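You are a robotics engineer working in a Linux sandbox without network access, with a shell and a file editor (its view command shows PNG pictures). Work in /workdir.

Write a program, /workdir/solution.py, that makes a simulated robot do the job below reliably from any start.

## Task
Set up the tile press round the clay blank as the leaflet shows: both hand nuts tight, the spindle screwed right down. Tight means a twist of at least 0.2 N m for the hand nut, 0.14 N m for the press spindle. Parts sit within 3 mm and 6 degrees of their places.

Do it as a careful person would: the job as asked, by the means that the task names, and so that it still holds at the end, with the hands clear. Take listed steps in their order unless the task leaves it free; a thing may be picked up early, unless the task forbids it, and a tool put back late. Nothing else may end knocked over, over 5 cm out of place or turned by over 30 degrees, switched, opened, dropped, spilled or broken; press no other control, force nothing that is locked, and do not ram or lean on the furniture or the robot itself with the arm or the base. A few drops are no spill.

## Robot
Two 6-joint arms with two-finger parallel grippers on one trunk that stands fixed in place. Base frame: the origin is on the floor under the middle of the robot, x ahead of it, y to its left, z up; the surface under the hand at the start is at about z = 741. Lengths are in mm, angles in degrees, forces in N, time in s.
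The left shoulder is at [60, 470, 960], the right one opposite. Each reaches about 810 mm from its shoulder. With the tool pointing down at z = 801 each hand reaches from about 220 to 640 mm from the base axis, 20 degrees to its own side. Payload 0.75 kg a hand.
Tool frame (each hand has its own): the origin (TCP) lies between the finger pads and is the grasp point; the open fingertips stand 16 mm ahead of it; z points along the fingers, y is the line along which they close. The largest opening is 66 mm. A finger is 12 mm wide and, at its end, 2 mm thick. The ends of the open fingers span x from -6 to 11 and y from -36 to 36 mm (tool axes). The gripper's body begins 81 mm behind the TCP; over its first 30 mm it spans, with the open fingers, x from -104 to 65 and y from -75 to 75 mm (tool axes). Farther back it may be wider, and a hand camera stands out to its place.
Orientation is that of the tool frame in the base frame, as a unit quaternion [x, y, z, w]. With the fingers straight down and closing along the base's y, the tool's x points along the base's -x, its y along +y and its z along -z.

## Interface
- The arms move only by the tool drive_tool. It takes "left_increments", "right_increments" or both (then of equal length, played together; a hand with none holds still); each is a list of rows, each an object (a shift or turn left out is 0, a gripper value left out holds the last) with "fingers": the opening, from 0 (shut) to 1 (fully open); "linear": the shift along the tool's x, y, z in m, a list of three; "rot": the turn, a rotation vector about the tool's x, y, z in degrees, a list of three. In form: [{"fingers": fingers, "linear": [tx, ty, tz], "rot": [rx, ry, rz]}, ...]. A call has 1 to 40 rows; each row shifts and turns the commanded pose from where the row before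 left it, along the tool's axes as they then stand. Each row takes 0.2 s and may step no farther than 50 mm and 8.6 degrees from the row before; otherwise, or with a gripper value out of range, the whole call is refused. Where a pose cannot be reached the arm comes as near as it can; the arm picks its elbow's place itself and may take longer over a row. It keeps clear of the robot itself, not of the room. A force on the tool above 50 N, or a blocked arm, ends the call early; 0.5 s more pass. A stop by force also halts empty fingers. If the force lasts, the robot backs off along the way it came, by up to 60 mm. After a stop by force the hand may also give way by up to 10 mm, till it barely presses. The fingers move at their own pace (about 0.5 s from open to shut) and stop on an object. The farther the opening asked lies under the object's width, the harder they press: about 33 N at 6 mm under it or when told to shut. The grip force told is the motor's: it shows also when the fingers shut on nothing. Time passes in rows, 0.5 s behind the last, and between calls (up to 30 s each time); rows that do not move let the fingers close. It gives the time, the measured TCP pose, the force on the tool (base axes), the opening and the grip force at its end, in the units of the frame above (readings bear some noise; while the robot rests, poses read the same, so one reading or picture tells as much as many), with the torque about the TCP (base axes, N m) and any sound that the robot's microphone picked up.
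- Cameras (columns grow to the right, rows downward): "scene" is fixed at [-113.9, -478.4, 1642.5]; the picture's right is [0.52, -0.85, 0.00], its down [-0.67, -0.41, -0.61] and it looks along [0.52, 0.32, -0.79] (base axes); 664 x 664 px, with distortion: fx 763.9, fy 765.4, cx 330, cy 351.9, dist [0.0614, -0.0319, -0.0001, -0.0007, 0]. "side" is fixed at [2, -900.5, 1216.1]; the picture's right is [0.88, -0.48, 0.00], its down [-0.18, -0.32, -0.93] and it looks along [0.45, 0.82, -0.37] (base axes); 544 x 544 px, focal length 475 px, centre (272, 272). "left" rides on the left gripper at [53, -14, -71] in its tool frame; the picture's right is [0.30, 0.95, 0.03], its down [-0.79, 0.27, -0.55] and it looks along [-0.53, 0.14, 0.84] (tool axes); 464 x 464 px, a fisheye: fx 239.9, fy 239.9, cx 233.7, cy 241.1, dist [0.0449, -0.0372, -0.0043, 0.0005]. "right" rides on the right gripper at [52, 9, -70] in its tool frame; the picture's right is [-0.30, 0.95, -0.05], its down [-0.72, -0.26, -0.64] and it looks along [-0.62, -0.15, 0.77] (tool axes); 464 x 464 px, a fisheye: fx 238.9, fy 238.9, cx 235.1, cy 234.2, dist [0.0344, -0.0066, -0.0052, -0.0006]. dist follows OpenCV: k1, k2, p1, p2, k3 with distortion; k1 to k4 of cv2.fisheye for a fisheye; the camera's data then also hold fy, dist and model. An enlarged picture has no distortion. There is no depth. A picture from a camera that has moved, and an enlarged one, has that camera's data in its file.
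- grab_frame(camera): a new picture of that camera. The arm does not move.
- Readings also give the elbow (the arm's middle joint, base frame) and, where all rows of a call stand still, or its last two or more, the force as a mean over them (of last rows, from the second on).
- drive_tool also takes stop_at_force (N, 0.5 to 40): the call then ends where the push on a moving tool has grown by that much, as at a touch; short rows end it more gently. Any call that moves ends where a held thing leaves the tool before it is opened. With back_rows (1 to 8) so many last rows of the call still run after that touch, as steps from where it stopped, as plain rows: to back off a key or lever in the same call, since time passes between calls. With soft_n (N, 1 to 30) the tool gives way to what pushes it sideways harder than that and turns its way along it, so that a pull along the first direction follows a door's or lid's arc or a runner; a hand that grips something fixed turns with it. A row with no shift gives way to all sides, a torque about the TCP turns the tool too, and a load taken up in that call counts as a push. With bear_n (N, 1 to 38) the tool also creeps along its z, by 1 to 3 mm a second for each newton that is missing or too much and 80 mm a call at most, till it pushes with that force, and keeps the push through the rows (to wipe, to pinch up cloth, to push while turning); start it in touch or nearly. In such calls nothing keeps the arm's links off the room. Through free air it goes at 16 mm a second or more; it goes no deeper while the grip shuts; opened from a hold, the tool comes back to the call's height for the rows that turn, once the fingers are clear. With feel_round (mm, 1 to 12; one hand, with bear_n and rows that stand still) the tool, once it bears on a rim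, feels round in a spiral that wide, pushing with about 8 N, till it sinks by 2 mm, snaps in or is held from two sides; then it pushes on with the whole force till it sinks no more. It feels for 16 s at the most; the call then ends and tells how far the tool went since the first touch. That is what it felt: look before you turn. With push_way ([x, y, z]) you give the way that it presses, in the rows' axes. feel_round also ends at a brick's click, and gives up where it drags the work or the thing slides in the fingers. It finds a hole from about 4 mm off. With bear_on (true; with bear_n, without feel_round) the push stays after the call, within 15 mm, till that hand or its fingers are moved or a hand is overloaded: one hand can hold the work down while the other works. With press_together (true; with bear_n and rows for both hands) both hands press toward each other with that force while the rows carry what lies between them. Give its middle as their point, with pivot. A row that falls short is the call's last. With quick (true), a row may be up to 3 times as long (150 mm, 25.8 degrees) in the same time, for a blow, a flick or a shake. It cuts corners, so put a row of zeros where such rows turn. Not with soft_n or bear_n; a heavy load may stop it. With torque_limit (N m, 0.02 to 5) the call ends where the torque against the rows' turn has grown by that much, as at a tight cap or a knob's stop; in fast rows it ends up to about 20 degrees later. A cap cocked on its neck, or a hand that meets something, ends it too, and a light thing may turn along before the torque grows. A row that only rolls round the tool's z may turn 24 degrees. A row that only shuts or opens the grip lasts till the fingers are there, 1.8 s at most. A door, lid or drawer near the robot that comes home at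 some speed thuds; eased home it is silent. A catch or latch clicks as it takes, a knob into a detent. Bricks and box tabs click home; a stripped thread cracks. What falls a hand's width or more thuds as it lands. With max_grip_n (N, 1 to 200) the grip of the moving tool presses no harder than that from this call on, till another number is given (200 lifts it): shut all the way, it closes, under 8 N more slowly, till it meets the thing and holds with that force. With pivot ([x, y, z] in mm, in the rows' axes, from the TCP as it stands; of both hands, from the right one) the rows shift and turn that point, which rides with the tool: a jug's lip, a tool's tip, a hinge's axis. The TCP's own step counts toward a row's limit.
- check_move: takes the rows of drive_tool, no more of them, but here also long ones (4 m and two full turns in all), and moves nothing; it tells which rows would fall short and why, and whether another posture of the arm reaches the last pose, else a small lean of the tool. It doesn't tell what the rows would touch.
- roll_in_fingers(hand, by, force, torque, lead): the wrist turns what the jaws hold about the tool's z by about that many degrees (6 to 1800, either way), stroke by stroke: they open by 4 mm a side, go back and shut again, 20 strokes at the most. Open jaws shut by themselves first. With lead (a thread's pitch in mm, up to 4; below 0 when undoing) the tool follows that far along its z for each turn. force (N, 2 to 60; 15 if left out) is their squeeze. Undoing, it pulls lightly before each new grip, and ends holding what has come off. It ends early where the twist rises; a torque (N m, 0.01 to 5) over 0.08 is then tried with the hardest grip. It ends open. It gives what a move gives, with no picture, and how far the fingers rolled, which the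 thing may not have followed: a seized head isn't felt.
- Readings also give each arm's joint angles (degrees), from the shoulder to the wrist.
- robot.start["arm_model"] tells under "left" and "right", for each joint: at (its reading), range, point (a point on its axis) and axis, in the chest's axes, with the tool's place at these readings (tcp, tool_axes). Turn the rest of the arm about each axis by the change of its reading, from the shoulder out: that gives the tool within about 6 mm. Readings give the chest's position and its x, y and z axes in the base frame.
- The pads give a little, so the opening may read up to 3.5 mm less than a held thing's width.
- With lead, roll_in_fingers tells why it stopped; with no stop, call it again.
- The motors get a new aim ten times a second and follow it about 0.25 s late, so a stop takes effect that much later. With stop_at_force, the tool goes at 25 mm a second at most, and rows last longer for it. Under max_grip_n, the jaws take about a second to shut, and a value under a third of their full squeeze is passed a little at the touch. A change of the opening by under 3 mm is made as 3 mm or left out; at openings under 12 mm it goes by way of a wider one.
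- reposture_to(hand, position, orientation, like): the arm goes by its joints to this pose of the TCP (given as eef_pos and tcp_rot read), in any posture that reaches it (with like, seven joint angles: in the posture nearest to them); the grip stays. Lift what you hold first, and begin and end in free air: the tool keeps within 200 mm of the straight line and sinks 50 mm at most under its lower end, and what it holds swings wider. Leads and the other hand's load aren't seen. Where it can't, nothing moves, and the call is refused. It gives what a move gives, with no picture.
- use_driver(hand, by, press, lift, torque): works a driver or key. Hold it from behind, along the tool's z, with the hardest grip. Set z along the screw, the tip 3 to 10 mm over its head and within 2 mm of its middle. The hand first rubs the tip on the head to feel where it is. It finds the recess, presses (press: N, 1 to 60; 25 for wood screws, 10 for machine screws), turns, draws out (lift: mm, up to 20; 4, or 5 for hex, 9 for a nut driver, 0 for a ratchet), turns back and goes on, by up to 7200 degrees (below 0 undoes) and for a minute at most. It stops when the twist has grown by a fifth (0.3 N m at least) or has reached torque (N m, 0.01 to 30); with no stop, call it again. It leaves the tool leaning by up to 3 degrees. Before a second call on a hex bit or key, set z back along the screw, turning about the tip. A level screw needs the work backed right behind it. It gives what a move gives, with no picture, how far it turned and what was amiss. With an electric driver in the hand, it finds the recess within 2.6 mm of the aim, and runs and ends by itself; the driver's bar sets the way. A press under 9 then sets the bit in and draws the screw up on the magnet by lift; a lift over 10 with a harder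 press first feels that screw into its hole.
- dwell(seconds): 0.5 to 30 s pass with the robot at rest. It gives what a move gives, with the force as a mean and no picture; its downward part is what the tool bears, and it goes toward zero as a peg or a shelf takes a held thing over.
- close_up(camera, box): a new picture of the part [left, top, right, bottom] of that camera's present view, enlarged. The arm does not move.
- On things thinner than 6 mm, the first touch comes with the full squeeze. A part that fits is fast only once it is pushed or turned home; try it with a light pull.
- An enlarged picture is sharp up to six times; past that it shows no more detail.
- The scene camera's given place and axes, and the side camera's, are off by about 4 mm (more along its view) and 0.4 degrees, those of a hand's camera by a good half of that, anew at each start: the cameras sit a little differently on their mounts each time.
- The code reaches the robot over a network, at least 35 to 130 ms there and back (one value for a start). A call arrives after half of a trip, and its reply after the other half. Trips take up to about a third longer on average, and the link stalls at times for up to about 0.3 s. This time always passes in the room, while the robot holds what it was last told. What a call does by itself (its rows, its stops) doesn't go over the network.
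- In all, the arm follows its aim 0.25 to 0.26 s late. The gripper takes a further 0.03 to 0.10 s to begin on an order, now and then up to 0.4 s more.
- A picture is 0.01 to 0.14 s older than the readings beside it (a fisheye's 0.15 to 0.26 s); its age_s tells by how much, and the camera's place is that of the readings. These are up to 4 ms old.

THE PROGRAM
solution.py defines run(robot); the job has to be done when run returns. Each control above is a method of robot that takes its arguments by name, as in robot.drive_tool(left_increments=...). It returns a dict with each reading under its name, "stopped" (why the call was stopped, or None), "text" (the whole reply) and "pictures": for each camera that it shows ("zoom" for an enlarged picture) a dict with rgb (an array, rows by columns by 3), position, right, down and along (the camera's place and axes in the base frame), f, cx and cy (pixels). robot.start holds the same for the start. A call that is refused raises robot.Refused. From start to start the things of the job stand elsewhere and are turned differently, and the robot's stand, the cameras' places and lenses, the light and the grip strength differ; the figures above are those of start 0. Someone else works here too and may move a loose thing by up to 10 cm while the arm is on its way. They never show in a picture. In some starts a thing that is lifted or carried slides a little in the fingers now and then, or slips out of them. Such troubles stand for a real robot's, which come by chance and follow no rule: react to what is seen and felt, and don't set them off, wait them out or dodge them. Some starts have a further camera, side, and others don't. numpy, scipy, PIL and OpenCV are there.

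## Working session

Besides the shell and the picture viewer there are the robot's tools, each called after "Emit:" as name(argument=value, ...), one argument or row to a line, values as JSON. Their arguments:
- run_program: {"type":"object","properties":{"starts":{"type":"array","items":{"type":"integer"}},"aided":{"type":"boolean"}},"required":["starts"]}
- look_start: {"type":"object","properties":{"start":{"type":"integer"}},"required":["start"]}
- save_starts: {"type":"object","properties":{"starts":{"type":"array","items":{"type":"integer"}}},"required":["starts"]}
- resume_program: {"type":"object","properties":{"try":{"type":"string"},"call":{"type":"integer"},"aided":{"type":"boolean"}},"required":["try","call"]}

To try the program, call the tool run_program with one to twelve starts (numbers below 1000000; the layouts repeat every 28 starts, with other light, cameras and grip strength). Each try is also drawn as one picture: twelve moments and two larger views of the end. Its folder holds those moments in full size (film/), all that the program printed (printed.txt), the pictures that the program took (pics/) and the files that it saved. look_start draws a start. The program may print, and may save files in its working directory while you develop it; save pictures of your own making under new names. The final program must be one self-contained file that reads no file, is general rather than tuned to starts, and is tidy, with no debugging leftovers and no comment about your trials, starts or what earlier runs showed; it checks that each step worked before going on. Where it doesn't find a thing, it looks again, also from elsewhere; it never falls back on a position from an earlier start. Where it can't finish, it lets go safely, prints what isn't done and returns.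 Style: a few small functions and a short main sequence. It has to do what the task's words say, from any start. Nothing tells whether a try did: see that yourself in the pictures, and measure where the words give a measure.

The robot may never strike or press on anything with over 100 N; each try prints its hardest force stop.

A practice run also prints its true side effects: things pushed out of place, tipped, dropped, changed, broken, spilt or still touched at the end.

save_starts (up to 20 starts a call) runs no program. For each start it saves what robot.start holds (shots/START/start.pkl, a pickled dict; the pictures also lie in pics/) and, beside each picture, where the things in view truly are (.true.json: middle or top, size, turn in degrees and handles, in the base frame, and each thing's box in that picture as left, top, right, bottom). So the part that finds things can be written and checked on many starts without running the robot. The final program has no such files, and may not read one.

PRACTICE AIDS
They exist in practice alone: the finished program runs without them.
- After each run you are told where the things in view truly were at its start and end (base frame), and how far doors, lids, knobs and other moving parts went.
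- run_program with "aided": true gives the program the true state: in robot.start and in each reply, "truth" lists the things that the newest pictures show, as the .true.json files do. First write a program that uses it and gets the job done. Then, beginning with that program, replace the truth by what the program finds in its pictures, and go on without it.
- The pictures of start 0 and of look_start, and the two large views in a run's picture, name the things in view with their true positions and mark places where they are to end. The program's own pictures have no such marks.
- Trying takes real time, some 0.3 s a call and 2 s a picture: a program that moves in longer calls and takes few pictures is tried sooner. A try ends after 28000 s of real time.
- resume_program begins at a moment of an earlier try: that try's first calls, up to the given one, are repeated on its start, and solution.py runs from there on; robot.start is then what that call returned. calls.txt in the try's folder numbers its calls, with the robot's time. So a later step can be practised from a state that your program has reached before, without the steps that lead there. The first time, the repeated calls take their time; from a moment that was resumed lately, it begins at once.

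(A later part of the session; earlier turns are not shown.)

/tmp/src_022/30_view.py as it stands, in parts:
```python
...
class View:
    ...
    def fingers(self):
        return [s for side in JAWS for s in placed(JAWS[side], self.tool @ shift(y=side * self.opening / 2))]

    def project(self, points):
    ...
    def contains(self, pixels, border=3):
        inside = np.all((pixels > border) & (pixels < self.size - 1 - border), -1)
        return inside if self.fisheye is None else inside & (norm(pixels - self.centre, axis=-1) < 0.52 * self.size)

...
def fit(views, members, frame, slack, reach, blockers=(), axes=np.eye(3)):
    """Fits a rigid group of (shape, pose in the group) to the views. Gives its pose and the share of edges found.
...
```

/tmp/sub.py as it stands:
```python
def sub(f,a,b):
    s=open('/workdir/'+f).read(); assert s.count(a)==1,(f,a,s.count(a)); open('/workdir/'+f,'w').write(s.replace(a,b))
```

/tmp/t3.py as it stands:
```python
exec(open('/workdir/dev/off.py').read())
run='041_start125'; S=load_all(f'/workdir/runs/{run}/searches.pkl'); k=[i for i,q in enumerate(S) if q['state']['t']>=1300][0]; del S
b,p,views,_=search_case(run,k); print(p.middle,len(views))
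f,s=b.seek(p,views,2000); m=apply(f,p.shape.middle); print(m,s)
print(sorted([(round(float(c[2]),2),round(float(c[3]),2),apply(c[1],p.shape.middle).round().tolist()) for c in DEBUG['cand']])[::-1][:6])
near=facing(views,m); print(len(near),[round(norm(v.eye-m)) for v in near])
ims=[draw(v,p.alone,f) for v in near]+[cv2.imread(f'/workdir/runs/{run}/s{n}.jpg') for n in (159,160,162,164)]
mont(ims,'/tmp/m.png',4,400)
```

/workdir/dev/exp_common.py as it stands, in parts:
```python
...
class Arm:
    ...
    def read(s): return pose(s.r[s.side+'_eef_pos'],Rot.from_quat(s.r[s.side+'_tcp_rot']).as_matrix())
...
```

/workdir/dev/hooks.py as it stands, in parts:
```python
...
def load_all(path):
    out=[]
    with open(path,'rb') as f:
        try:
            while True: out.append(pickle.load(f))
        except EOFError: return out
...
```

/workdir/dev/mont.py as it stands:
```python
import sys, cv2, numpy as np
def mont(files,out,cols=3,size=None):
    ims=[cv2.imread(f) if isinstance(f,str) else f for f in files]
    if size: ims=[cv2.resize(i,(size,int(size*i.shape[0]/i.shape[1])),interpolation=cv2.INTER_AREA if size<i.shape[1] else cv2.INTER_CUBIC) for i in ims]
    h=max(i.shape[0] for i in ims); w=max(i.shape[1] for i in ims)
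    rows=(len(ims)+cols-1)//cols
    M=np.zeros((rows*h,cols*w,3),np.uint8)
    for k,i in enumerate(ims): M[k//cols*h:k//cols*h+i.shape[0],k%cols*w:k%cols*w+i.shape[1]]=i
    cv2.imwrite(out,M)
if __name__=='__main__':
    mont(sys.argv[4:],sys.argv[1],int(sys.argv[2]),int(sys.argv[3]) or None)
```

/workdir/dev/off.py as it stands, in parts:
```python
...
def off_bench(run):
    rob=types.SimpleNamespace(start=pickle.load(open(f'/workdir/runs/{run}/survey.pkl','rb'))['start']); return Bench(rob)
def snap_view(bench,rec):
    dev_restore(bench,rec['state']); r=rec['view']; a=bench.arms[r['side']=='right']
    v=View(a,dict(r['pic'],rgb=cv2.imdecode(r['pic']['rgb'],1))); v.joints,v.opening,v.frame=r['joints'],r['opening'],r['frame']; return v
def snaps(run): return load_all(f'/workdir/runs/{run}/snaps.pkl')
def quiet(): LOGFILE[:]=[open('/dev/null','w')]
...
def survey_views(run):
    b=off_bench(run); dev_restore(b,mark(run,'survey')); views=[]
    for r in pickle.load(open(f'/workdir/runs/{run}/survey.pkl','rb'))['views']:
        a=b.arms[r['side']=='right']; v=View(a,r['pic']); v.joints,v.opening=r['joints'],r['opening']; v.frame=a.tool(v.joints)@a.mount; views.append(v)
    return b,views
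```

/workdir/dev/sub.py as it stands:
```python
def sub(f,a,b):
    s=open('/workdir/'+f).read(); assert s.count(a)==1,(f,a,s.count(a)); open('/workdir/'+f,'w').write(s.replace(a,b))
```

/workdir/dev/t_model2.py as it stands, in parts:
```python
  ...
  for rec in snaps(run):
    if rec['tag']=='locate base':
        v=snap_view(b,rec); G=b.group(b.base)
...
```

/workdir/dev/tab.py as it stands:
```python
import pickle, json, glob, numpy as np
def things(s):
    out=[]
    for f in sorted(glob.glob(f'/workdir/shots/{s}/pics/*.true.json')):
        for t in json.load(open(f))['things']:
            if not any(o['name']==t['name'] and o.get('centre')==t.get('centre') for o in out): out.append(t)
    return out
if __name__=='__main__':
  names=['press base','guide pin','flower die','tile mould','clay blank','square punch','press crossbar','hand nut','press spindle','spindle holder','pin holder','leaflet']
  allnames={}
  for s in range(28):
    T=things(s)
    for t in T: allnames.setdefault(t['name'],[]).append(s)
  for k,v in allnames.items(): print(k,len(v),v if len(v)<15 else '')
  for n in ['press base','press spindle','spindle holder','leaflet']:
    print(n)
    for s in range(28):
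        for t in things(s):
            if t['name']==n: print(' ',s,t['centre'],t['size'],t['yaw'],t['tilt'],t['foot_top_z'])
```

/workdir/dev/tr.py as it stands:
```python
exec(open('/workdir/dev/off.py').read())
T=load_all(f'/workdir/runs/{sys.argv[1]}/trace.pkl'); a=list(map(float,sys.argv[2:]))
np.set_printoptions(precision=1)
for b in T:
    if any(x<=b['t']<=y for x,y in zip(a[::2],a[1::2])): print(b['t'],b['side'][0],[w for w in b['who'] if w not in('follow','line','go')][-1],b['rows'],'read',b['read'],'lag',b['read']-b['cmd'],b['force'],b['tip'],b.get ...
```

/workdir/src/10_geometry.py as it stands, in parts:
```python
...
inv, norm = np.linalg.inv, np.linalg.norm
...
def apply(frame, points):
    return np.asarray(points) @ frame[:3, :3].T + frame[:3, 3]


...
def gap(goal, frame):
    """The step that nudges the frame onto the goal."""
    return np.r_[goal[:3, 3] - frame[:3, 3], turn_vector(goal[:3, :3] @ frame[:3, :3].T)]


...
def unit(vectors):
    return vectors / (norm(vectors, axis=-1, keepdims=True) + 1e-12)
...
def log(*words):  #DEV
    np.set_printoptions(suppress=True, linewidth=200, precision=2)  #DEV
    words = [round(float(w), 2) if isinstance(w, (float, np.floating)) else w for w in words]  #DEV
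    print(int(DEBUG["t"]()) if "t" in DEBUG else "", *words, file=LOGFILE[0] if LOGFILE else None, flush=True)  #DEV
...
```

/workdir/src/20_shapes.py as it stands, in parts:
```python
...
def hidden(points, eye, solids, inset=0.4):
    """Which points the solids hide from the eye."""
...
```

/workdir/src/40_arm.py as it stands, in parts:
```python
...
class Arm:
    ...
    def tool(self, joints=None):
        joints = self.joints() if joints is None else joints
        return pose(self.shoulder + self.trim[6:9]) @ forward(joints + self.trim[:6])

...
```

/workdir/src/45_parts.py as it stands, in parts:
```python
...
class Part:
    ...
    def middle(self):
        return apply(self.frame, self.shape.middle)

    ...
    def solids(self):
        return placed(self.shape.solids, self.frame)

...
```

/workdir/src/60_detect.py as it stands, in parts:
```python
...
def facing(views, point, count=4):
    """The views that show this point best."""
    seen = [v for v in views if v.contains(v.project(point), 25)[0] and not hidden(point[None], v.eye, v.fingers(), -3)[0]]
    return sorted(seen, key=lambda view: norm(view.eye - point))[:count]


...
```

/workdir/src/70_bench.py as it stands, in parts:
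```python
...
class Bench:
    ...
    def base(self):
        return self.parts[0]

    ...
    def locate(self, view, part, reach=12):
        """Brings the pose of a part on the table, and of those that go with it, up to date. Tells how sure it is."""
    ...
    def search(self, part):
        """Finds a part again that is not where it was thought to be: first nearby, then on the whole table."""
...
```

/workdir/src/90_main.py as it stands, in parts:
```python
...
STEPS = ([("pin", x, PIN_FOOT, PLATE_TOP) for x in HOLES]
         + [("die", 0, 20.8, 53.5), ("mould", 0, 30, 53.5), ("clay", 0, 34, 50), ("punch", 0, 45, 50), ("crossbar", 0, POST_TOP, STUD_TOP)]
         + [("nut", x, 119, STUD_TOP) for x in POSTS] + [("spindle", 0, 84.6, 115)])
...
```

View /tmp/m.png

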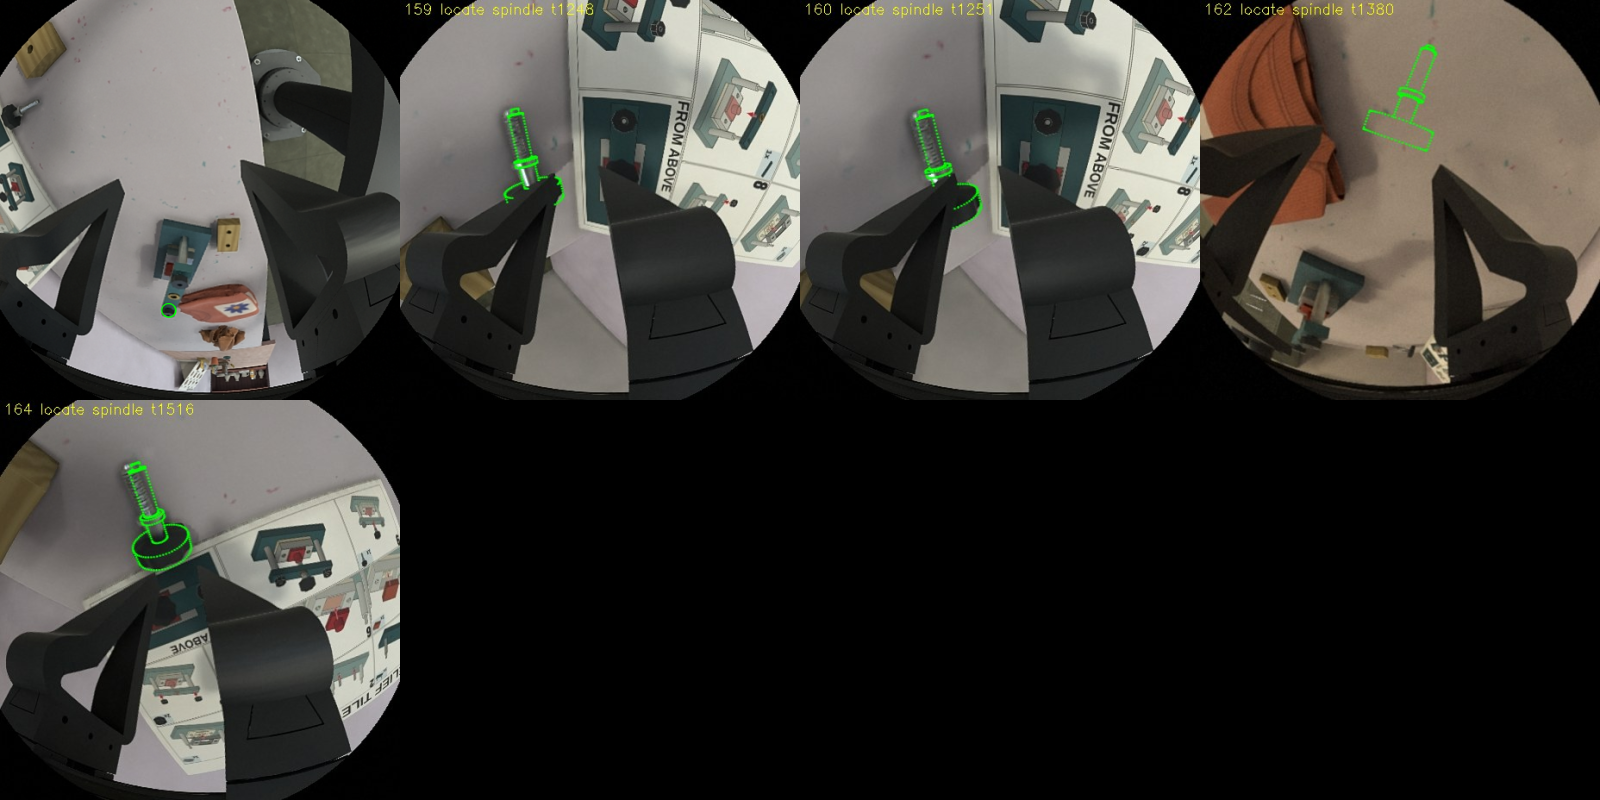

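```bash
cd /workdir && cat > /tmp/t4.py <<'E'
exec(open('/workdir/dev/off.py').read())
out=[]
for f in sorted(glob.glob('/workdir/runs/0[34]*/marks.pkl')):
    run=f.split('/')[3]
    try: b,views=survey_views(run)
    except Exception: continue
    if not views: continue
    for p in b.parts: out.append(([round(norm(v.eye-p.middle)) for v in facing(views,p.middle)],p.kind,run,p.middle.round()))
print(len(out))
for o in sorted(out,key=lambda o:o[0][:1])[-8:]: print(o)
for o in sorted(out,key=lambda o:len(o[0]))[:8]: print(o)
# coverage of the table
for y in range(600,-601,-100): print(y,' '.join('%d:%3d'%(len(n),norm(n[0].eye-q)) if (n:=facing(views,(q:=np.array([x,y,b.table+8.])))) else '  -  ' for x in range(200,801,75)))
E
python3 /tmp/t4.py; cat src/75_plan.py
```

```text
572
([364, 426, 487, 575], 'spindle', '041_start127', array([ 652., -376.,  744.]))
([365, 429, 491, 593], 'spindle', '034_start112', array([ 650., -395.,  756.]))
([365, 402, 419, 438], 'clay', '040_start118', array([293., 468., 740.]))
([369, 439, 495, 602], 'spindle', '033_start0', array([ 651., -401.,  758.]))
([384, 384, 385, 389], 'clay', '039_start106', array([322., 496., 741.]))
([388, 427, 430, 525], 'spindle', '040_start124', array([ 711., -326.,  758.]))
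([390, 414, 453, 702], 'clay', '034_start106', array([322., 497., 741.]))
([391, 397, 412, 452], 'clay', '039_start22', array([322., 499., 740.]))
([314, 545], 'nut', '033_start0', array([ 274., -313.,  751.]))
([324, 591], 'nut', '034_start108', array([ 257., -372.,  746.]))
([315, 540], 'nut', '034_start112', array([ 274., -312.,  749.]))
([242, 259], 'base', '040_start121', array([519.,  22., 796.]))
([310, 435, 512], 'pin', '030_start117', array([277., 282., 754.]))
([321, 437, 495], 'pin holder', '040_start121', array([336., 274., 744.]))
([303, 436, 501], 'pin', '040_start121', array([327., 292., 761.]))
([319, 378, 539], 'punch', '041_start127', array([ 302., -316.,  740.]))
600 2:557 3:445 4:449 4:450 2:528 2:719 4:478 4:510 4:550
500 3:389 3:379 4:385 3:384 4:380 4:392 4:416 4:452 4:497
400 1:342 4:332 4:338 4:335 4:331 4:344 4:372 4:412 4:534
300 1:690 2:310 4:298 4:294 4:290 4:321 4:351 4:436 4:494
200 3:326 4:285 4:260 4:256 4:273 4:288 4:308 4:399 4:449
100 4:319 4:284 4:258 4:269 4:292 4:317 4:326 4:373 3:428
0 4:313 4:304 4:296 4:290 4:285 4:300 4:333 4:378 3:431
-100 4:321 4:284 4:263 4:261 4:280 4:305 4:317 4:364 4:419
-200 2:357 4:274 4:250 4:247 4:266 4:277 4:352 4:396 4:447
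-300 2:415 2:299 3:308 4:289 4:284 4:313 4:345 4:388 4:495
-400 1:773 3:317 4:326 4:323 4:321 4:335 4:365 4:406 4:456
-500 1:857 3:363 4:371 4:372 3:370 2:637 4:409 4:446 4:492
-600 1:556 3:427 3:434 4:439 3:437 2:550 3:470 4:503 4:544


# ---------------------------------------------------------------- choosing grasps

NEVER, PER_MOVE, BACK_OF_TABLE = 1e3, 0.7, 600
SPOTS = box(range(230, 580, 15), range(-330, 480, 15), [0])


def opening_for(width):
    return min(WIDE_OPEN, width + 12)


def leaning(tools):
    return np.degrees(np.arccos(np.clip(-tools[..., 2, 2], -1, 1)))


def crowding(bench, part):
    """Maps of the heights of all other things, with ever wider margins round them."""
    heights = bench.heights([part])
    return np.stack([np.maximum(grown(heights, margin), bench.stand(room)) for margin, room in ((2, 0), (4, 10), (8, 16), (12, 22))], -1)


def pose_costs(bench, arm, tools, opening, maps):
    """How awkward each of these tool poses is, from lean, cant, reach and room round the hand; NEVER where it can't be."""
    costs, lean = np.full(len(tools), NEVER), leaning(tools)
    use = np.flatnonzero(lean < 63)
    leeway = np.minimum(arm.leeway(tools[use]), arm.leeway(shift(z=25) @ tools[use])) if len(use) else use
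    use, leeway = use[leeway > 0], leeway[leeway > 0]
    hand = np.float32(arm.hand_points(opening))
    slack = np.float32(bench.table + 0.04 * (TIP[2, 3] - hand[:, 2]) - 1)
    for first in range(0, len(use), 500):
        batch = use[first:first + 500]
        points = hand @ np.float32(tools[batch, :3, :3]).transpose(0, 2, 1) + np.float32(tools[batch, None, :3, 3])
        hits = (points[..., 2:] - slack[:, None] < maps[cells(points)]).any(1)
        costs[batch] = hits @ [NEVER, 1.0, 0.3, 0.1] + (lean[batch] / 60) ** 2
    canted = opening * (1 - norm(tools[use, :2, 1], axis=1)) > 7
    costs[use] += np.interp(leeway, (0, 4, 22), (4, 0.4, 0)) + 4 * canted
    for barred in arm.barred:
        costs += 3 * (norm((tools - barred) * [150, 150, 150, 1], axis=(1, 2)) < 80)
    return costs


def grasp_costs(bench, part, frames):
    """For each pose of the part, each arm and each grasp, how awkward it is to take or leave it there."""
    (grasps, widths, firm), maps = part.grasps(bench.arms[0]), crowding(bench, part)
    costs = np.zeros((len(frames), 2, len(grasps)))
    for (k, arm), width in product(enumerate(bench.arms), set(widths)):
        tools = (np.array(frames)[:, None] @ grasps[widths == width]).reshape(-1, 4, 4)
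        costs[:, k, widths == width] = pose_costs(bench, arm, tools, opening_for(width), maps).reshape(len(frames), -1)
    return costs + 0.3 * ~firm


def clearance(free):
    """A map of how far each free cell is from the nearest that is not."""
    return cv2.distanceTransform(free.astype(np.uint8), cv2.DIST_L2, 5) * CELL


def free_poses(bench, part, count, rests, avoid=np.False_):
    """A spread of poses in which the part could be laid on the table, the more the nearer to the robot's middle."""
    room = clearance(~grown(~bench.area, 14) & (bench.heights([part]) == 0) & (GROUND[..., 0] < BACK_OF_TABLE) & ~avoid)
    attitudes, found = [spin(yaw) @ rest for yaw in ROUND for rest in rests], []
    for k, attitude in enumerate(attitudes):
        points = apply(attitude, part.shape.points)
        points = np.r_[points[ConvexHull(points[:, :2]).vertices], points[::10]]
        found += [(*spot[:2], k, spare) for spot, spare in zip(SPOTS, room[cells(SPOTS[:, None] + points)].min(1)) if spare > 12]
    found = np.reshape(found, (-1, 4))
    appeal = np.minimum(found[:, 3], 35) / (1 + (found[:, 1] / 150) ** 2)
    chosen = found[np.argsort(bench.chance.exponential(size=len(found)) / appeal)[:count]]
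    return [shift(x, y, bench.table) @ attitudes[int(k)] for x, y, k, _ in chosen]


def next_move(bench, part, goals, goal_costs, avoid=np.False_):
    """The first move (arm, grasp's number, pose, its number if it's a goal) on the easiest way of the part to any goal.
    The part is laid down on the way where that lets a hand take it better. Where there is no way, the arm is None."""
    now = np.minimum(grasp_costs(bench, part, [part.frame]), grasp_costs(bench, part, [shift(z=3) @ part.frame]) + 5)
    frames, costs = list(goals), goal_costs
    for count in (100, 400):
        if (now + costs).min() > (1.3 if count == 100 else 4):
            stops = free_poses(bench, part, count, part.may_rest(), avoid)
            at_stops, onward = grasp_costs(bench, part, stops), goal_costs.min(0)
            for _ in range(2):
                via = at_stops + (at_stops + onward).min((1, 2), keepdims=True) + PER_MOVE * (5 if part.kind == "pin" else 1)
                onward = np.minimum(onward, via.min(0))
            frames, costs = frames + stops, np.concatenate([costs, via])
    k, arm, grasp = np.unravel_index((now + costs).argmin(), costs.shape)
    log("plan", part.kind, (now + costs).min(), "now", now[0, arm, grasp], "direct", (now + goal_costs).min(), "arm", arm, "goal" if k < len(goals) else "via", frames[k][:3, 3],  #DEV
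        "lean", leaning(part.frame @ part.known_grasps[0][grasp]), leaning(frames[k] @ part.known_grasps[0][grasp]), "w", part.known_grasps[1][grasp])  #DEV
    return bench.arms[arm] if (now + costs).min() < NEVER else None, grasp, frames[k], k if k < len(goals) else None
```

```bash
cd /workdir && python3 dev/tr.py 041_start125 1246 1262; awk '$1>=1248 && $1<=1257' runs/041_start125/log.txt | grep lower; python3 - <<'E'
import json,glob
for f in sorted(glob.glob('/workdir/shots/*/pics/*scene*.true.json'),key=lambda f:int(f.split('/')[3])):
    d=json.load(open(f)); d=d if isinstance(d,list) else d.get('things',d)
    for t in d:
        if t['name']=='leaflet': print(f.split('/')[3],t['centre'],t['size'],t.get('yaw'),t.get('tilt'))
E
```

```text
1247.7 r travel 27 read [ 29.1  60.2  47.3 -30.   34.7 121.9] lag [ 0.1 -0.  -0.2  1.1  0.3 -0.8] [-5.3 -3.4  2.1] [ 710.6 -180.7  808.1] 
1250.7 r lower 6 read [ 29.7  64.   44.6 -34.1  35.8 127.2] lag [ 0.1  0.2 -1.1  0.4  1.4 -0.8] [-5.2 -2.5  1.8] [ 712.  -182.5  783.8] 
1254.7 r lower 11 read [ 28.9  68.   42.6 -37.7  30.7 130.4] lag [-0.3 -1.4 -1.2 -0.2 -0.4 -0.8] [-0.5 -1.5 11.6] [ 724.7 -182.5  761.3] 
1256.7 r lower 7 read [ 29.   67.5  43.7 -38.6  30.4 131.3] lag [-0.4 -1.9 -0.1 -1.1 -0.7  0.1] [ 0.2 -1.2 17.2] [ 722.6 -182.7  760.9] 
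1257.6 r grip 1 read [ 29.   67.6  42.9 -38.   30.6 131.1] lag [-0.3 -1.  -0.8  0.1  0.  -0.3] [ 2.4 -1.4 17.2] [ 724.4 -181.6  763.6] 
1250    lower [-0.19 -1.22  0.07  0.52 -0.24  0.11]
1254    lower [-12.65  -1.52 -25.02  -0.77   2.66  -0.49]
1256    lower [-10.58  -1.39 -24.6   -0.59   2.67  -0.51]
0 [769.0, -45.0, 884.0] [454.0, 208.0, 287.0] -96.0 0
3 [760.0, 68.0, 878.0] [450.0, 207.0, 285.0] -84.0 0
5 [754.0, 188.0, 866.0] [430.0, 197.0, 271.0] -87.0 0
6 [762.0, 157.0, 874.0] [432.0, 198.0, 273.0] -88.0 0
23 [740.0, -65.0, 870.0] [439.0, 201.0, 278.0] -94.0 0
28 [769.0, -45.0, 884.0] [454.0, 208.0, 287.0] -96.0 0
56 [769.0, -45.0, 884.0] [454.0, 208.0, 287.0] -96.0 0
```

```bash
cd /workdir && cat > /tmp/e.py <<'E'
exec(open('dev/sub.py').read())
sub('src/60_detect.py','''    seen = [v for v in views if v.contains(v.project(point), 25)[0] and not hidden(point[None], v.eye, v.fingers(), -3)[0]]
    return sorted(seen, key=lambda view: norm(view.eye - point))[:count]
''','''    near = sorted((view for view in views if norm(view.eye - point) < 520), key=lambda view: norm(view.eye - point))
    return [v for v in near if v.contains(v.project(point), 25)[0] and not hidden(point[None], v.eye, v.fingers(), -3)[0]][:count]
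''')
E
python3 /tmp/e.py; python3 /tmp/t3.py; dev/build.sh dev/hooks.py
```

```text
[ 709.59 -190.97  741.25] 16
 search spindle 2000 [ 72.97   0.51 179.93   0.27  70.07   0.51 177.16   0.1 ]
[ 748.12 -192.43  741.77] 0.5148531619683999
[(0.56, 0.73, [750.0, -191.0, 739.0]), (0.51, 0.72, [748.0, -192.0, 742.0]), (0.51, 0.67, [691.0, -187.0, 743.0]), (0.5, 0.69, [694.0, -185.0, 739.0]), (0.44, 0.7, [736.0, -205.0, 743.0]), (0.42, 0.66, [758.0, -185.0, 743.0])]
4 [372, 408, 418, 430]
```

Emit:
run_program(
  starts=[132,134,135,136,137,139,140,141,143],
)

```text
start 132: the program ran to its end; ended at 911 s after 565 calls; force stops 0; side effects: none; picture: runs/042_start132/film.png
truly, at the start (base frame, mm): press base middle [454.0, 22.0, 806.0], turned 118.0 degrees; guide pin middle [372.0, 314.0, 773.0], turned -133.0 degrees; guide pin middle [378.0, 277.0, 773.0], turned -178.0 degrees; flower die middle [329.0, 400.0, 753.0], turned 26.0 degrees; tile mould middle [563.0, 355.0, 756.0], turned 67.0 degrees; clay blank middle [259.0, 323.0, 752.0], turned -87.0 degrees; square punch middle [590.0, 39.0, 760.0], turned -52.0 degrees; press crossbar middle [321.0, 17.0, 756.0], turned -87.0 degrees; hand nut middle [320.0, -113.0, 755.0], turned 80.0 degrees; hand nut middle [298.0, -179.0, 755.0], turned 9.0 degrees; press spindle middle [404.0, -148.0, 762.0], turned -104.0 degrees; pin holder middle [375.0, 296.0, 756.0], turned -81.0 degrees; spindle holder middle [538.0, -191.0, 766.0], turned -108.0 degrees; leaflet middle [783.0, 67.0, 890.0], turned -85.0 degrees
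truly, at the end (base frame, mm): press base middle [389.0, 138.0, 806.0], turned 118.0 degrees; guide pin middle [372.0, 169.0, 776.0], turned 62.0 degrees; guide pin middle [406.0, 106.0, 776.0], turned -126.0 degrees; flower die middle [389.0, 137.0, 774.0], turned -62.0 degrees; tile mould middle [389.0, 137.0, 786.0], turned 118.0 degrees; clay blank middle [389.0, 136.0, 785.0], turned -151.0 degrees; square punch middle [389.0, 137.0, 804.0], turned -152.0 degrees; press crossbar middle [389.0, 137.0, 848.0], turned -62.0 degrees; hand nut middle [422.0, 75.0, 861.0], turned -90.0 degrees; hand nut middle [355.0, 200.0, 861.0], turned -118.0 degrees; press spindle middle [389.0, 137.0, 855.0], turned 1.0 degrees; folded orange t-shirt middle [447.0, 632.0, 777.0]; folded orange t-shirt middle [446.0, 623.0, 757.0]; pin holder middle [373.0, 296.0, 756.0], turned -82.0 degrees
The press is set up.

start 134: the program ran to its end; ended at 921 s after 589 calls; force stops 0; side effects: none; picture: runs/042_start134/film.png
truly, at the start (base frame, mm): press base middle [455.0, 226.0, 793.0], turned -173.0 degrees; guide pin middle [293.0, 312.0, 761.0], turned 85.0 degrees; guide pin middle [302.0, 276.0, 761.0], turned 60.0 degrees; flower die middle [455.0, 369.0, 741.0], turned -138.0 degrees; tile mould middle [648.0, 172.0, 744.0], turned 94.0 degrees; clay blank middle [314.0, 502.0, 740.0], turned 67.0 degrees; square punch middle [433.0, -83.0, 748.0], turned 10.0 degrees; press crossbar middle [282.0, -14.0, 743.0], turned 91.0 degrees; hand nut middle [301.0, 196.0, 742.0], turned 74.0 degrees; hand nut middle [341.0, 81.0, 742.0], turned -37.0 degrees; press spindle middle [477.0, 58.0, 749.0], turned -93.0 degrees; pin holder middle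 [298.0, 294.0, 744.0], turned -76.0 degrees; spindle holder middle [554.0, -57.0, 753.0], turned -88.0 degrees; folded orange t-shirt middle [458.0, 707.0, 764.0]; folded orange t-shirt middle [458.0, 699.0, 744.0]
truly, at the end (base frame, mm): press base middle [454.0, 228.0, 793.0], turned -174.0 degrees; guide pin middle [490.0, 232.0, 764.0], turned -95.0 degrees; guide pin middle [419.0, 224.0, 764.0], turned 20.0 degrees; flower die middle [455.0, 227.0, 761.0], turned -174.0 degrees; tile mould middle [455.0, 228.0, 773.0], turned 7.0 degrees; clay blank middle [455.0, 229.0, 772.0], turned 95.0 degrees; square punch middle [455.0, 228.0, 791.0], turned 7.0 degrees; press crossbar middle [455.0, 227.0, 834.0], turned 6.0 degrees; hand nut middle [524.0, 235.0, 848.0], turned -146.0 degrees; hand nut middle [384.0, 220.0, 848.0], turned 126.0 degrees; press spindle middle [455.0, 227.0, 842.0], turned 38.0 degrees; pin holder middle [297.0, 294.0, 744.0], turned -76.0 degrees; folded orange t-shirt middle [458.0, 707.0, 764.0]; folded orange t-shirt middle [458.0, 699.0, 744.0]
Trying again, as the left arm was stopped: stopped in row 4 (left hand): the held thing left the tool; the commanded pose is now the measured one.
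Trying again, as the nut is not where it was.
The press is set up.

start 135: the program ran to its end; ended at 1000 s after 621 calls; force stops 0; side effects: none; picture: runs/042_start135/film.png
truly, at the start (base frame, mm): press base middle [429.0, 13.0, 790.0], turned -174.0 degrees; guide pin middle [347.0, 275.0, 757.0], turned -55.0 degrees; guide pin middle [329.0, 242.0, 757.0], turned 39.0 degrees; flower die middle [499.0, 134.0, 737.0], turned 170.0 degrees; tile mould middle [543.0, 247.0, 740.0], turned 55.0 degrees; clay blank middle [284.0, -209.0, 736.0], turned 50.0 degrees; square punch middle [391.0, -83.0, 744.0], turned -52.0 degrees; press crossbar middle [270.0, 50.0, 740.0], turned -103.0 degrees; hand nut middle [273.0, 310.0, 739.0], turned 105.0 degrees; hand nut middle [332.0, -258.0, 739.0], turned -44.0 degrees; press spindle middle [400.0, -292.0, 746.0], turned 142.0 degrees; spindle holder middle [448.0, -243.0, 750.0], turned -115.0 degrees; pin holder middle [338.0, 258.0, 740.0], turned -119.0 degrees; leaflet middle [740.0, -65.0, 870.0], turned -94.0 degrees
truly, at the end (base frame, mm): press base middle [401.0, 87.0, 790.0], turned -133.0 degrees; guide pin middle [426.0, 113.0, 760.0], turned -32.0 degrees; guide pin middle [377.0, 61.0, 760.0], turned 80.0 degrees; flower die middle [402.0, 87.0, 758.0], turned 47.0 degrees; tile mould middle [402.0, 87.0, 770.0], turned 46.0 degrees; clay blank middle [402.0, 87.0, 769.0], turned -134.0 degrees; square punch middle [401.0, 87.0, 787.0], turned -44.0 degrees; press crossbar middle [401.0, 88.0, 831.0], turned 47.0 degrees; hand nut middle [449.0, 138.0, 844.0], turned -135.0 degrees; hand nut middle [352.0, 36.0, 844.0], turned -178.0 degrees; press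 spindle middle [401.0, 88.0, 838.0], turned 47.0 degrees; folded orange t-shirt middle [472.0, 592.0, 761.0]; folded orange t-shirt middle [464.0, 589.0, 741.0]; pin holder middle [337.0, 259.0, 740.0], turned -119.0 degrees; spindle holder middle [448.0, -243.0, 750.0], turned -115.0 degrees
The press is set up.

start 136: the program ran to its end; ended at 1090 s after 647 calls; force stops 0; side effects: none; picture: runs/042_start136/film.png
truly, at the start (base frame, mm): press base middle [457.0, -76.0, 800.0], turned -85.0 degrees; guide pin middle [423.0, 122.0, 766.0], turned -99.0 degrees; guide pin middle [418.0, 84.0, 766.0], turned -99.0 degrees; flower die middle [600.0, -130.0, 745.0], turned -151.0 degrees; tile mould middle [621.0, 159.0, 748.0], turned -1.0 degrees; clay blank middle [347.0, -384.0, 744.0], turned 135.0 degrees; square punch middle [426.0, -259.0, 752.0], turned -169.0 degrees; press crossbar middle [321.0, -98.0, 748.0], turned -111.0 degrees; hand nut middle [259.0, -371.0, 747.0], turned 175.0 degrees; hand nut middle [426.0, 225.0, 747.0], turned 103.0 degrees; press spindle middle [613.0, -362.0, 754.0], turned 86.0 degrees; pin holder middle [421.0, 103.0, 748.0], turned -99.0 degrees; spindle holder middle [515.0, -337.0, 758.0], turned -70.0 degrees
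truly, at the end (base frame, mm): press base middle [312.0, -49.0, 800.0], turned -99.0 degrees; guide pin middle [318.0, -12.0, 769.0], turned -99.0 degrees; guide pin middle [306.0, -85.0, 769.0], turned -67.0 degrees; flower die middle [312.0, -48.0, 767.0], turned 81.0 degrees; tile mould middle [312.0, -48.0, 779.0], turned -99.0 degrees; clay blank middle [312.0, -48.0, 778.0], turned 171.0 degrees; square punch middle [312.0, -49.0, 797.0], turned -99.0 degrees; press crossbar middle [311.0, -48.0, 843.0], turned -99.0 degrees; hand nut middle [323.0, 24.0, 857.0], turned 89.0 degrees; hand nut middle [300.0, -121.0, 857.0], turned -134.0 degrees; press spindle middle [311.0, -48.0, 850.0], turned -110.0 degrees; folded orange t-shirt middle [450.0, 419.0, 768.0]; folded orange t-shirt middle [445.0, 413.0, 748.0]; spindle holder middle [515.0, -337.0, 758.0], turned -70.0 degrees
The press is set up.

start 137: the program ran to its end; ended at 1144 s after 701 calls; force stops 0; side effects: none; picture: runs/042_start137/film.png
truly, at the start (base frame, mm): press base middle [469.0, -118.0, 804.0], turned -17.0 degrees; guide pin middle [339.0, 152.0, 770.0], turned 53.0 degrees; guide pin middle [349.0, 115.0, 770.0], turned -58.0 degrees; flower die middle [661.0, 229.0, 749.0], turned 103.0 degrees; tile mould middle [546.0, 74.0, 753.0], turned -148.0 degrees; clay blank middle [406.0, 227.0, 749.0], turned 33.0 degrees; square punch middle [355.0, -246.0, 757.0], turned 171.0 degrees; press crossbar middle [325.0, -90.0, 752.0], turned 84.0 degrees; hand nut middle [292.0, -249.0, 751.0], turned 79.0 degrees; hand nut middle [436.0, -247.0, 751.0], turned -85.0 degrees; press spindle middle [576.0, -348.0, 759.0], turned 178.0 degrees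; pin holder middle [344.0, 134.0, 753.0], turned -75.0 degrees; spindle holder middle [537.0, -294.0, 763.0], turned -50.0 degrees
truly, at the end (base frame, mm): press base middle [383.0, -29.0, 804.0], turned -44.0 degrees; guide pin middle [411.0, -54.0, 773.0], turned 147.0 degrees; guide pin middle [358.0, -3.0, 773.0], turned 100.0 degrees; flower die middle [385.0, -29.0, 771.0], turned -44.0 degrees; tile mould middle [385.0, -29.0, 783.0], turned 136.0 degrees; clay blank middle [384.0, -29.0, 782.0], turned -135.0 degrees; square punch middle [386.0, -28.0, 801.0], turned -44.0 degrees; press crossbar middle [385.0, -29.0, 846.0], turned 136.0 degrees; hand nut middle [331.0, 21.0, 860.0], turned 174.0 degrees; hand nut middle [436.0, -79.0, 860.0], turned -55.0 degrees; press spindle middle [385.0, -29.0, 854.0], turned 24.0 degrees; folded orange t-shirt middle [454.0, 569.0, 773.0]; folded orange t-shirt middle [447.0, 565.0, 753.0]; spindle holder middle [537.0, -294.0, 763.0], turned -50.0 degrees
The press is set up.

start 139: the program ran to its end; ended at 1164 s after 709 calls; force stops 0; side effects: none; picture: runs/042_start139/film.png
truly, at the start (base frame, mm): press base middle [485.0, 206.0, 809.0], turned 67.0 degrees; guide pin middle [324.0, 217.0, 776.0], turned -112.0 degrees; guide pin middle [339.0, 182.0, 776.0], turned -175.0 degrees; flower die middle [581.0, 447.0, 755.0], turned -57.0 degrees; tile mould middle [618.0, 213.0, 758.0], turned -119.0 degrees; clay blank middle [439.0, 379.0, 754.0], turned 167.0 degrees; square punch middle [612.0, 77.0, 762.0], turned -36.0 degrees; press crossbar middle [407.0, -12.0, 758.0], turned -89.0 degrees; hand nut middle [310.0, -55.0, 756.0], turned -7.0 degrees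; hand nut middle [444.0, -142.0, 756.0], turned -85.0 degrees; press spindle middle [542.0, -178.0, 764.0], turned -54.0 degrees; spindle holder middle [554.0, -98.0, 782.0], turned -145.0 degrees; pin holder middle [332.0, 200.0, 758.0], turned -67.0 degrees
truly, at the end (base frame, mm): press base middle [483.0, 207.0, 809.0], turned 67.0 degrees; guide pin middle [498.0, 241.0, 779.0], turned 113.0 degrees; guide pin middle [469.0, 173.0, 779.0], turned 168.0 degrees; flower die middle [484.0, 207.0, 776.0], turned -113.0 degrees; tile mould middle [484.0, 206.0, 788.0], turned -113.0 degrees; clay blank middle [485.0, 207.0, 788.0], turned 156.0 degrees; square punch middle [484.0, 207.0, 807.0], turned 67.0 degrees; press crossbar middle [484.0, 207.0, 851.0], turned -113.0 degrees; hand nut middle [512.0, 274.0, 865.0], turned 91.0 degrees; hand nut middle [455.0, 141.0, 865.0], turned 46.0 degrees; press spindle middle [484.0, 207.0, 859.0], turned 134.0 degrees; folded orange t-shirt middle [443.0, 731.0, 778.0]; folded orange t-shirt middle [443.0, 723.0, 758.0]; pin holder middle [332.0, 200.0, 758.0], turned -67.0 degrees
The press is set up.

start 140: the program ran to its end; ended at 1341 s after 833 calls; force stops 0; side effects: none; picture: runs/042_start140/film.png
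truly, at the start (base frame, mm): press base middle [530.0, -102.0, 799.0], turned 172.0 degrees; guide pin middle [388.0, -100.0, 767.0], turned -105.0 degrees; guide pin middle [362.0, -126.0, 767.0], turned 76.0 degrees; flower die middle [413.0, 75.0, 747.0], turned 64.0 degrees; tile mould middle [474.0, 247.0, 750.0], turned 147.0 degrees; clay blank middle [409.0, -344.0, 746.0], turned 69.0 degrees; square punch middle [566.0, -225.0, 754.0], turned -171.0 degrees; press crossbar middle [409.0, -240.0, 750.0], turned -163.0 degrees; hand nut middle [277.0, -315.0, 748.0], turned 38.0 degrees; hand nut middle [303.0, 222.0, 748.0], turned 13.0 degrees; press spindle middle [657.0, -404.0, 756.0], turned -132.0 degrees; pin holder middle [375.0, -113.0, 750.0], turned -134.0 degrees; spindle holder middle [516.0, -387.0, 760.0], turned -62.0 degrees; leaflet middle [769.0, -45.0, 884.0], turned -96.0 degrees
truly, at the end (base frame, mm): press base middle [398.0, -219.0, 799.0], turned -156.0 degrees; guide pin middle [366.0, -233.0, 770.0], turned -68.0 degrees; guide pin middle [431.0, -204.0, 770.0], turned 171.0 degrees; flower die middle [399.0, -219.0, 767.0], turned -155.0 degrees; tile mould middle [400.0, -218.0, 779.0], turned -156.0 degrees; clay blank middle [400.0, -219.0, 779.0], turned -156.0 degrees; square punch middle [400.0, -218.0, 797.0], turned 24.0 degrees; press crossbar middle [399.0, -218.0, 841.0], turned -156.0 degrees; hand nut middle [462.0, -190.0, 854.0], turned -159.0 degrees; hand nut middle [334.0, -248.0, 854.0], turned 54.0 degrees; press spindle middle [399.0, -218.0, 848.0], turned -129.0 degrees; folded orange t-shirt middle [407.0, 430.0, 770.0]; folded orange t-shirt middle [403.0, 422.0, 750.0]; spindle holder middle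 [516.0, -387.0, 760.0], turned -62.0 degrees
Trying again, as the left arm was stopped: stopped in row 6 (left hand): the held thing left the tool; the commanded pose is now the measured one.
The press is set up.

start 141: the program ran to its end; ended at 999 s after 606 calls; force stops 0; side effects: none; picture: runs/042_start141/film.png
truly, at the start (base frame, mm): press base middle [492.0, 138.0, 806.0], turned -41.0 degrees; guide pin middle [290.0, 263.0, 773.0], turned 55.0 degrees; guide pin middle [298.0, 227.0, 773.0], turned -46.0 degrees; flower die middle [365.0, 465.0, 753.0], turned -167.0 degrees; tile mould middle [476.0, 347.0, 756.0], turned -17.0 degrees; clay blank middle [360.0, 368.0, 752.0], turned -114.0 degrees; square punch middle [503.0, -29.0, 760.0], turned 32.0 degrees; press crossbar middle [321.0, 99.0, 756.0], turned -77.0 degrees; hand nut middle [336.0, -95.0, 754.0], turned -5.0 degrees; hand nut middle [354.0, -140.0, 754.0], turned -66.0 degrees; press spindle middle [420.0, -142.0, 762.0], turned -126.0 degrees; pin holder middle [294.0, 245.0, 756.0], turned -78.0 degrees; spindle holder middle [551.0, -127.0, 766.0], turned -71.0 degrees
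truly, at the end (base frame, mm): press base middle [419.0, 238.0, 806.0], turned -51.0 degrees; guide pin middle [397.0, 265.0, 776.0], turned -63.0 degrees; guide pin middle [442.0, 209.0, 776.0], turned 5.0 degrees; flower die middle [420.0, 237.0, 774.0], turned 129.0 degrees; tile mould middle [420.0, 237.0, 785.0], turned -51.0 degrees; clay blank middle [419.0, 238.0, 785.0], turned -51.0 degrees; square punch middle [421.0, 237.0, 803.0], turned -50.0 degrees; press crossbar middle [420.0, 237.0, 847.0], turned -51.0 degrees; hand nut middle [375.0, 293.0, 861.0], turned 105.0 degrees; hand nut middle [463.0, 182.0, 861.0], turned -166.0 degrees; press spindle middle [420.0, 237.0, 855.0], turned 60.0 degrees; folded orange t-shirt middle [413.0, 669.0, 777.0]; folded orange t-shirt middle [405.0, 667.0, 757.0]; pin holder middle [293.0, 245.0, 756.0], turned -78.0 degrees
Trying again, as the crossbar has been moved.
The press is set up.

start 143: the program ran to its end; ended at 1353 s after 810 calls; force stops 0; side effects: none; picture: runs/042_start143/film.png
truly, at the start (base frame, mm): press base middle [555.0, -120.0, 795.0], turned -96.0 degrees; guide pin middle [291.0, 84.0, 762.0], turned -90.0 degrees; guide pin middle [291.0, 46.0, 762.0], turned -90.0 degrees; flower die middle [529.0, 296.0, 742.0], turned 129.0 degrees; tile mould middle [525.0, 63.0, 745.0], turned 100.0 degrees; clay blank middle [443.0, 156.0, 741.0], turned 9.0 degrees; square punch middle [375.0, -146.0, 749.0], turned -99.0 degrees; press crossbar middle [345.0, -21.0, 744.0], turned 169.0 degrees; hand nut middle [373.0, -309.0, 743.0], turned -158.0 degrees; hand nut middle [292.0, -273.0, 743.0], turned 108.0 degrees; press spindle middle [455.0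, -322.0, 751.0], turned -103.0 degrees; pin holder middle [291.0, 65.0, 745.0], turned -90.0 degrees; spindle holder middle [538.0, -291.0, 754.0], turned -134.0 degrees; leaflet middle [760.0, 68.0, 878.0], turned -84.0 degrees
truly, at the end (base frame, mm): press base middle [381.0, -181.0, 795.0], turned -137.0 degrees; guide pin middle [355.0, -206.0, 765.0], turned 54.0 degrees; guide pin middle [409.0, -157.0, 765.0], turned -104.0 degrees; flower die middle [382.0, -181.0, 763.0], turned -137.0 degrees; tile mould middle [383.0, -181.0, 774.0], turned -137.0 degrees; clay blank middle [384.0, -181.0, 774.0], turned -137.0 degrees; square punch middle [383.0, -180.0, 793.0], turned 133.0 degrees; press crossbar middle [383.0, -181.0, 837.0], turned 43.0 degrees; hand nut middle [434.0, -133.0, 851.0], turned 65.0 degrees; hand nut middle [329.0, -230.0, 851.0], turned 109.0 degrees; press spindle middle [383.0, -181.0, 844.0], turned -144.0 degrees; folded orange t-shirt middle [436.0, 509.0, 765.0]; folded orange t-shirt middle [428.0, 507.0, 745.0]
The press is set up.
```

```bash
cd /workdir && ls runs/042_start143 | grep -v "^s[0-9]" ; cat > dev/t_off.py <<'E'
exec(open('/workdir/dev/off.py').read())
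import re
quiet()
F=lambda v:'(%4.1f %4.1f)'%tuple(v[:2])
for f in sorted(glob.glob(f'/workdir/runs/{sys.argv[1]}*/snaps.pkl')):
    run=f.split('/')[3]; b=off_bench(run); out=[]; held=None
    for rec in snaps(run):
        if rec['tag']=='locate base' and any(a['load'] is not None for a in rec['state']['arms']): held=rec
        if rec['tag']!='mounted': continue
        v=snap_view(b,held); p=v.arm.load; k=b.parts.index(p)
        if p.kind not in('die','mould','clay','punch'): continue
        b.locate(v,b.base,0); st=[s for s in STEPS if s[0]==p.kind][0]
        seen=(v.tool@v.arm.hold)[:3,3]-apply(b.base.frame,Z*st[2]*b.scale)
        v=snap_view(b,rec); p=b.parts[k]
        bf,_=fit([v],b.base.alone,b.base.frame,(3,3,3,1,1,3),2,b.solids([b.base]))
        fr,sc=fit([v],p.alone,bf@p.place,(3,3,.1,.1,.1,5),3,b.solids([p]))
        out.append(f"{p.kind} {v.arm.side[0]}{F(seen)}>{F(gap(fr,bf@p.place))}")
    print(run[9:],' '.join(out))
E
python3 dev/t_off.py '04[12]'
```

```text
calls.txt
film
film.png
log.txt
marks.pkl
pics
printed.txt
searches.pkl
snaps.pkl
solution.py
survey.pkl
trace.pkl
125 die l( 0.6  0.0)>( 0.4 -0.0) mould l( 0.6 -0.8)>( 0.8 -0.1) clay l( 2.5 -3.0)>(-1.4 -0.1) punch l( 2.6 -1.2)>( 1.4 -0.8)
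126 die l(-1.7 -2.0)>(-1.4 -0.9) mould l(-0.3 -0.3)>(-0.8 -0.9) clay l(-1.0  0.3)>( 1.4 -0.7) punch r( 0.4  0.2)>(-0.2  0.1)
127 die r( 0.8 -0.0)>( 0.7 -0.7) mould r( 0.7  0.9)>( 0.7  0.6) clay r( 0.9  0.5)>( 0.2 -1.1) punch r( 1.0  0.4)>( 0.1  0.7)
128 die r( 0.2 -0.5)>( 0.1 -0.4) mould r( 0.3  0.4)>( 1.3 -0.5) clay r(-0.7  4.4)>(-0.3 -1.3) punch r( 1.6  1.0)>( 0.5  0.7)
129 die l( 1.3 -0.8)>( 1.3 -1.1) mould l( 1.5 -1.4)>( 1.2 -1.4) clay l( 0.2 -2.2)>(-0.0 -0.9) punch l( 2.7 -1.0)>( 1.1 -1.5)
130 die l( 0.9 -0.5)>( 0.9 -0.9) mould l( 0.9  0.2)>( 0.8 -0.7) clay l(-1.2  1.4)>(-0.7 -0.5) punch l( 2.7 -0.8)>( 1.3 -0.6)
131 die l(-1.2 -0.1)>(-1.5 -0.4) mould l(-0.9 -0.6)>(-0.9 -0.3) clay l(-2.4 -0.2)>( 0.9 -1.0) punch r( 0.7  1.1)>(-0.0  0.6)
133 die l( 0.3 -0.5)>( 0.1 -0.7) mould l(-1.1  0.3)>(-0.9  0.4) clay r(-2.3 -1.2)>( 0.8  0.3) punch r( 1.2  2.8)>(-0.4  0.4)
138 die l(-0.0  0.1)>(-0.3  0.4) mould l(-0.4 -0.3)>(-0.5  0.3) clay l( 0.1 -0.3)>(-0.9  0.5) punch l( 1.6 -1.0)>( 0.0  0.1)
132 die l( 0.4 -0.6)>( 0.2 -0.6) mould l( 0.8 -1.2)>( 0.3 -0.6) clay l( 2.0 -1.2)>(-0.0  0.4) punch l( 0.6 -1.2)>( 0.1 -1.3)
134 die l( 0.2  0.1)>(-0.0 -0.0) mould l( 0.8  0.3)>( 0.5  0.1) clay l(-3.3  4.1)>(-0.6  0.1) punch l( 1.4 -0.7)>( 0.5  0.8)
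135 die l( 1.2 -0.2)>( 1.0 -0.1) mould l( 1.0 -1.6)>( 1.3 -0.3) clay r( 1.1 -1.5)>( 0.1 -0.0) punch l( 2.0 -2.0)>( 0.5 -0.2)
136 die r( 0.1  0.1)>(-0.0  0.4) mould l( 0.4 -0.9)>( 0.7 -0.9) clay r( 0.5  0.8)>(-0.8  0.1) punch r( 1.9  1.8)>(-0.3 -0.7)
137 die l( 0.8 -0.8)>( 0.7 -0.8) mould l( 0.0 -1.7)>( 0.0 -1.3) clay l(-0.0  0.6)>( 0.8 -0.2) punch r( 0.5  2.3)>( 1.3  1.0)
139 die l( 0.8 -1.1)>( 0.8 -1.1) mould l( 1.0 -1.9)>( 0.8 -0.7) clay l( 0.5  1.2)>( 0.6 -0.6) punch l( 1.5 -0.2)>( 0.2 -0.1)
140 die r( 0.3 -0.1)>( 0.7 -0.0) mould r( 0.3  0.8)>( 0.6  0.8) clay r( 1.6 -1.7)>( 0.2 -0.3) punch r( 1.5  0.5)>( 1.8  0.5)
141 die l( 1.0  0.1)>( 1.0 -0.1) mould l( 1.2 -0.6)>( 0.6 -0.3) clay l( 1.0 -1.3)>( 0.3  0.3) punch l( 1.6 -0.5)>( 1.1 -0.6)
143 die r(-1.3 -0.8)>(-0.7 -0.5) mould r( 1.4 -0.2)>( 1.2 -0.2) clay r(-1.9  2.1)>(-0.6  0.1) punch r( 1.8  0.9)>( 0.7  0.9)
```

```bash
cd /workdir && cat > dev/t_drift.py <<'E'
exec(open('/workdir/dev/off.py').read())
import re,collections
R=collections.defaultdict(list)
for f in sorted(glob.glob(f'/workdir/runs/{sys.argv[1]}*/marks.pkl')):
    run=f.split('/')[3]; M=dict(load_all(f)); b=off_bench(run); lined=None
    for l in open(f'/workdir/runs/{run}/log.txt'):
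        V=[np.array(x.split(),float) for x in re.findall(r'\[([-\d. e]*)\]',l)]
        if ' MARK step' in l: tag=l.split('MARK ')[1].strip(); bf=M[tag]['parts'][0][1]; kind=tag.split()[-1]
        if ' plan ' in l and 'goal' in l: arm=b.arms[int(re.search(r'arm (\d)',l)[1])]; goal=V[0]; lean=float(l.split('lean')[1].split()[1])
        if ' lined ' in l: lined=V[0]
        if ' felt ' in l: felt=V[0]; force=V[1]
        if ' seen ' in l and lined is not None:
            r=(goal-arm.shoulder)*[1,1,0]; A=np.array([unit(r),np.cross(Z,unit(r))])@bf[:3,:3]
            R[kind].append(np.r_[A@lined[:3],A@(felt-lined)[:3],A@V[0][:3],V[0][2],norm(r),lean,force[2]]); lined=None
for k,v in R.items():
    v=np.array(v); print(k,len(v),'lined/drift/seen/z/r/lean/F',v.mean(0).round(1),'sd',v.std(0).round(1)[:6],'corr',np.corrcoef(v.T)[2,7:])
v=np.array(R['nut']); ins=v[:,6]<2
print('in',ins.mean(),v[ins,:6].mean(0),v[ins,:6].std(0),'\nout',v[~ins,:6].mean(0),v[~ins,:6].std(0))
E
python3 dev/t_drift.py '0[34][0124]' | tr -s ' '
```

```text
pin 86 lined/drift/seen/z/r/lean/F [ 0.1 -0. 0.7 -0. 0.8 0. 1. 487.4 12.4 8.3] sd [0.5 0.4 0.7 0.6 0.7 0.5] corr [ 0.31 0.05 -0.04]
die 42 lined/drift/seen/z/r/lean/F [ -0. 0. 0.7 -0.4 0.5 -0.3 -0.6 486.4 4.7 7.2] sd [0.4 0.5 0.6 0.7 0.6 0.6] corr [0.11 0.14 0.41]
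mould 42 lined/drift/seen/z/r/lean/F [ 0. -0. 1.1 -0.2 1. -0.3 -0.1 490.1 5.2 7. ] sd [0.5 0.5 0.9 0.6 0.7 0.6] corr [0.29 0.08 0.06]
punch 42 lined/drift/seen/z/r/lean/F [ -0. -0.1 2.1 -0. 1.8 -0.2 -1. 495.3 13.7 7.4] sd [0.5 0.5 0.9 0.5 0.8 0.5] corr [0.37 0.21 0.32]
crossbar 41 lined/drift/seen/z/r/lean/F [ 0.1 0.1 0.3 -0. 0.4 -0. 6.2 487.3 9.9 4.3] sd [0.5 0.4 1. 0.7 1. 0.8] corr [-0.01 -0.06 0.23]
nut 94 lined/drift/seen/z/r/lean/F [ 0.1 -0.1 0.6 0.1 0.6 -0.1 2.1 493.6 11.1 6. ] sd [0.4 0.5 1.1 0.6 1.2 0.7] corr [0. 0.42 0.31]
spindle 39 lined/drift/seen/z/r/lean/F [ 0.1 0.1 0.7 0.1 0.7 0.2 -3.4 489.1 25. 5.9] sd [0.4 0.5 1. 1.1 0.9 1.3] corr [ 0.35 0.06 -0.14]
in 0.44680851063829785 [ 0.07 -0.07 0.09 0.01 0.01 -0.1 ] [0.42 0.51 0.67 0.73 0.67 0.6 ] 
out [ 0.15 -0.06 0.96 0.09 1.04 -0.06] [0.36 0.47 1.17 0.51 1.32 0.73]
```

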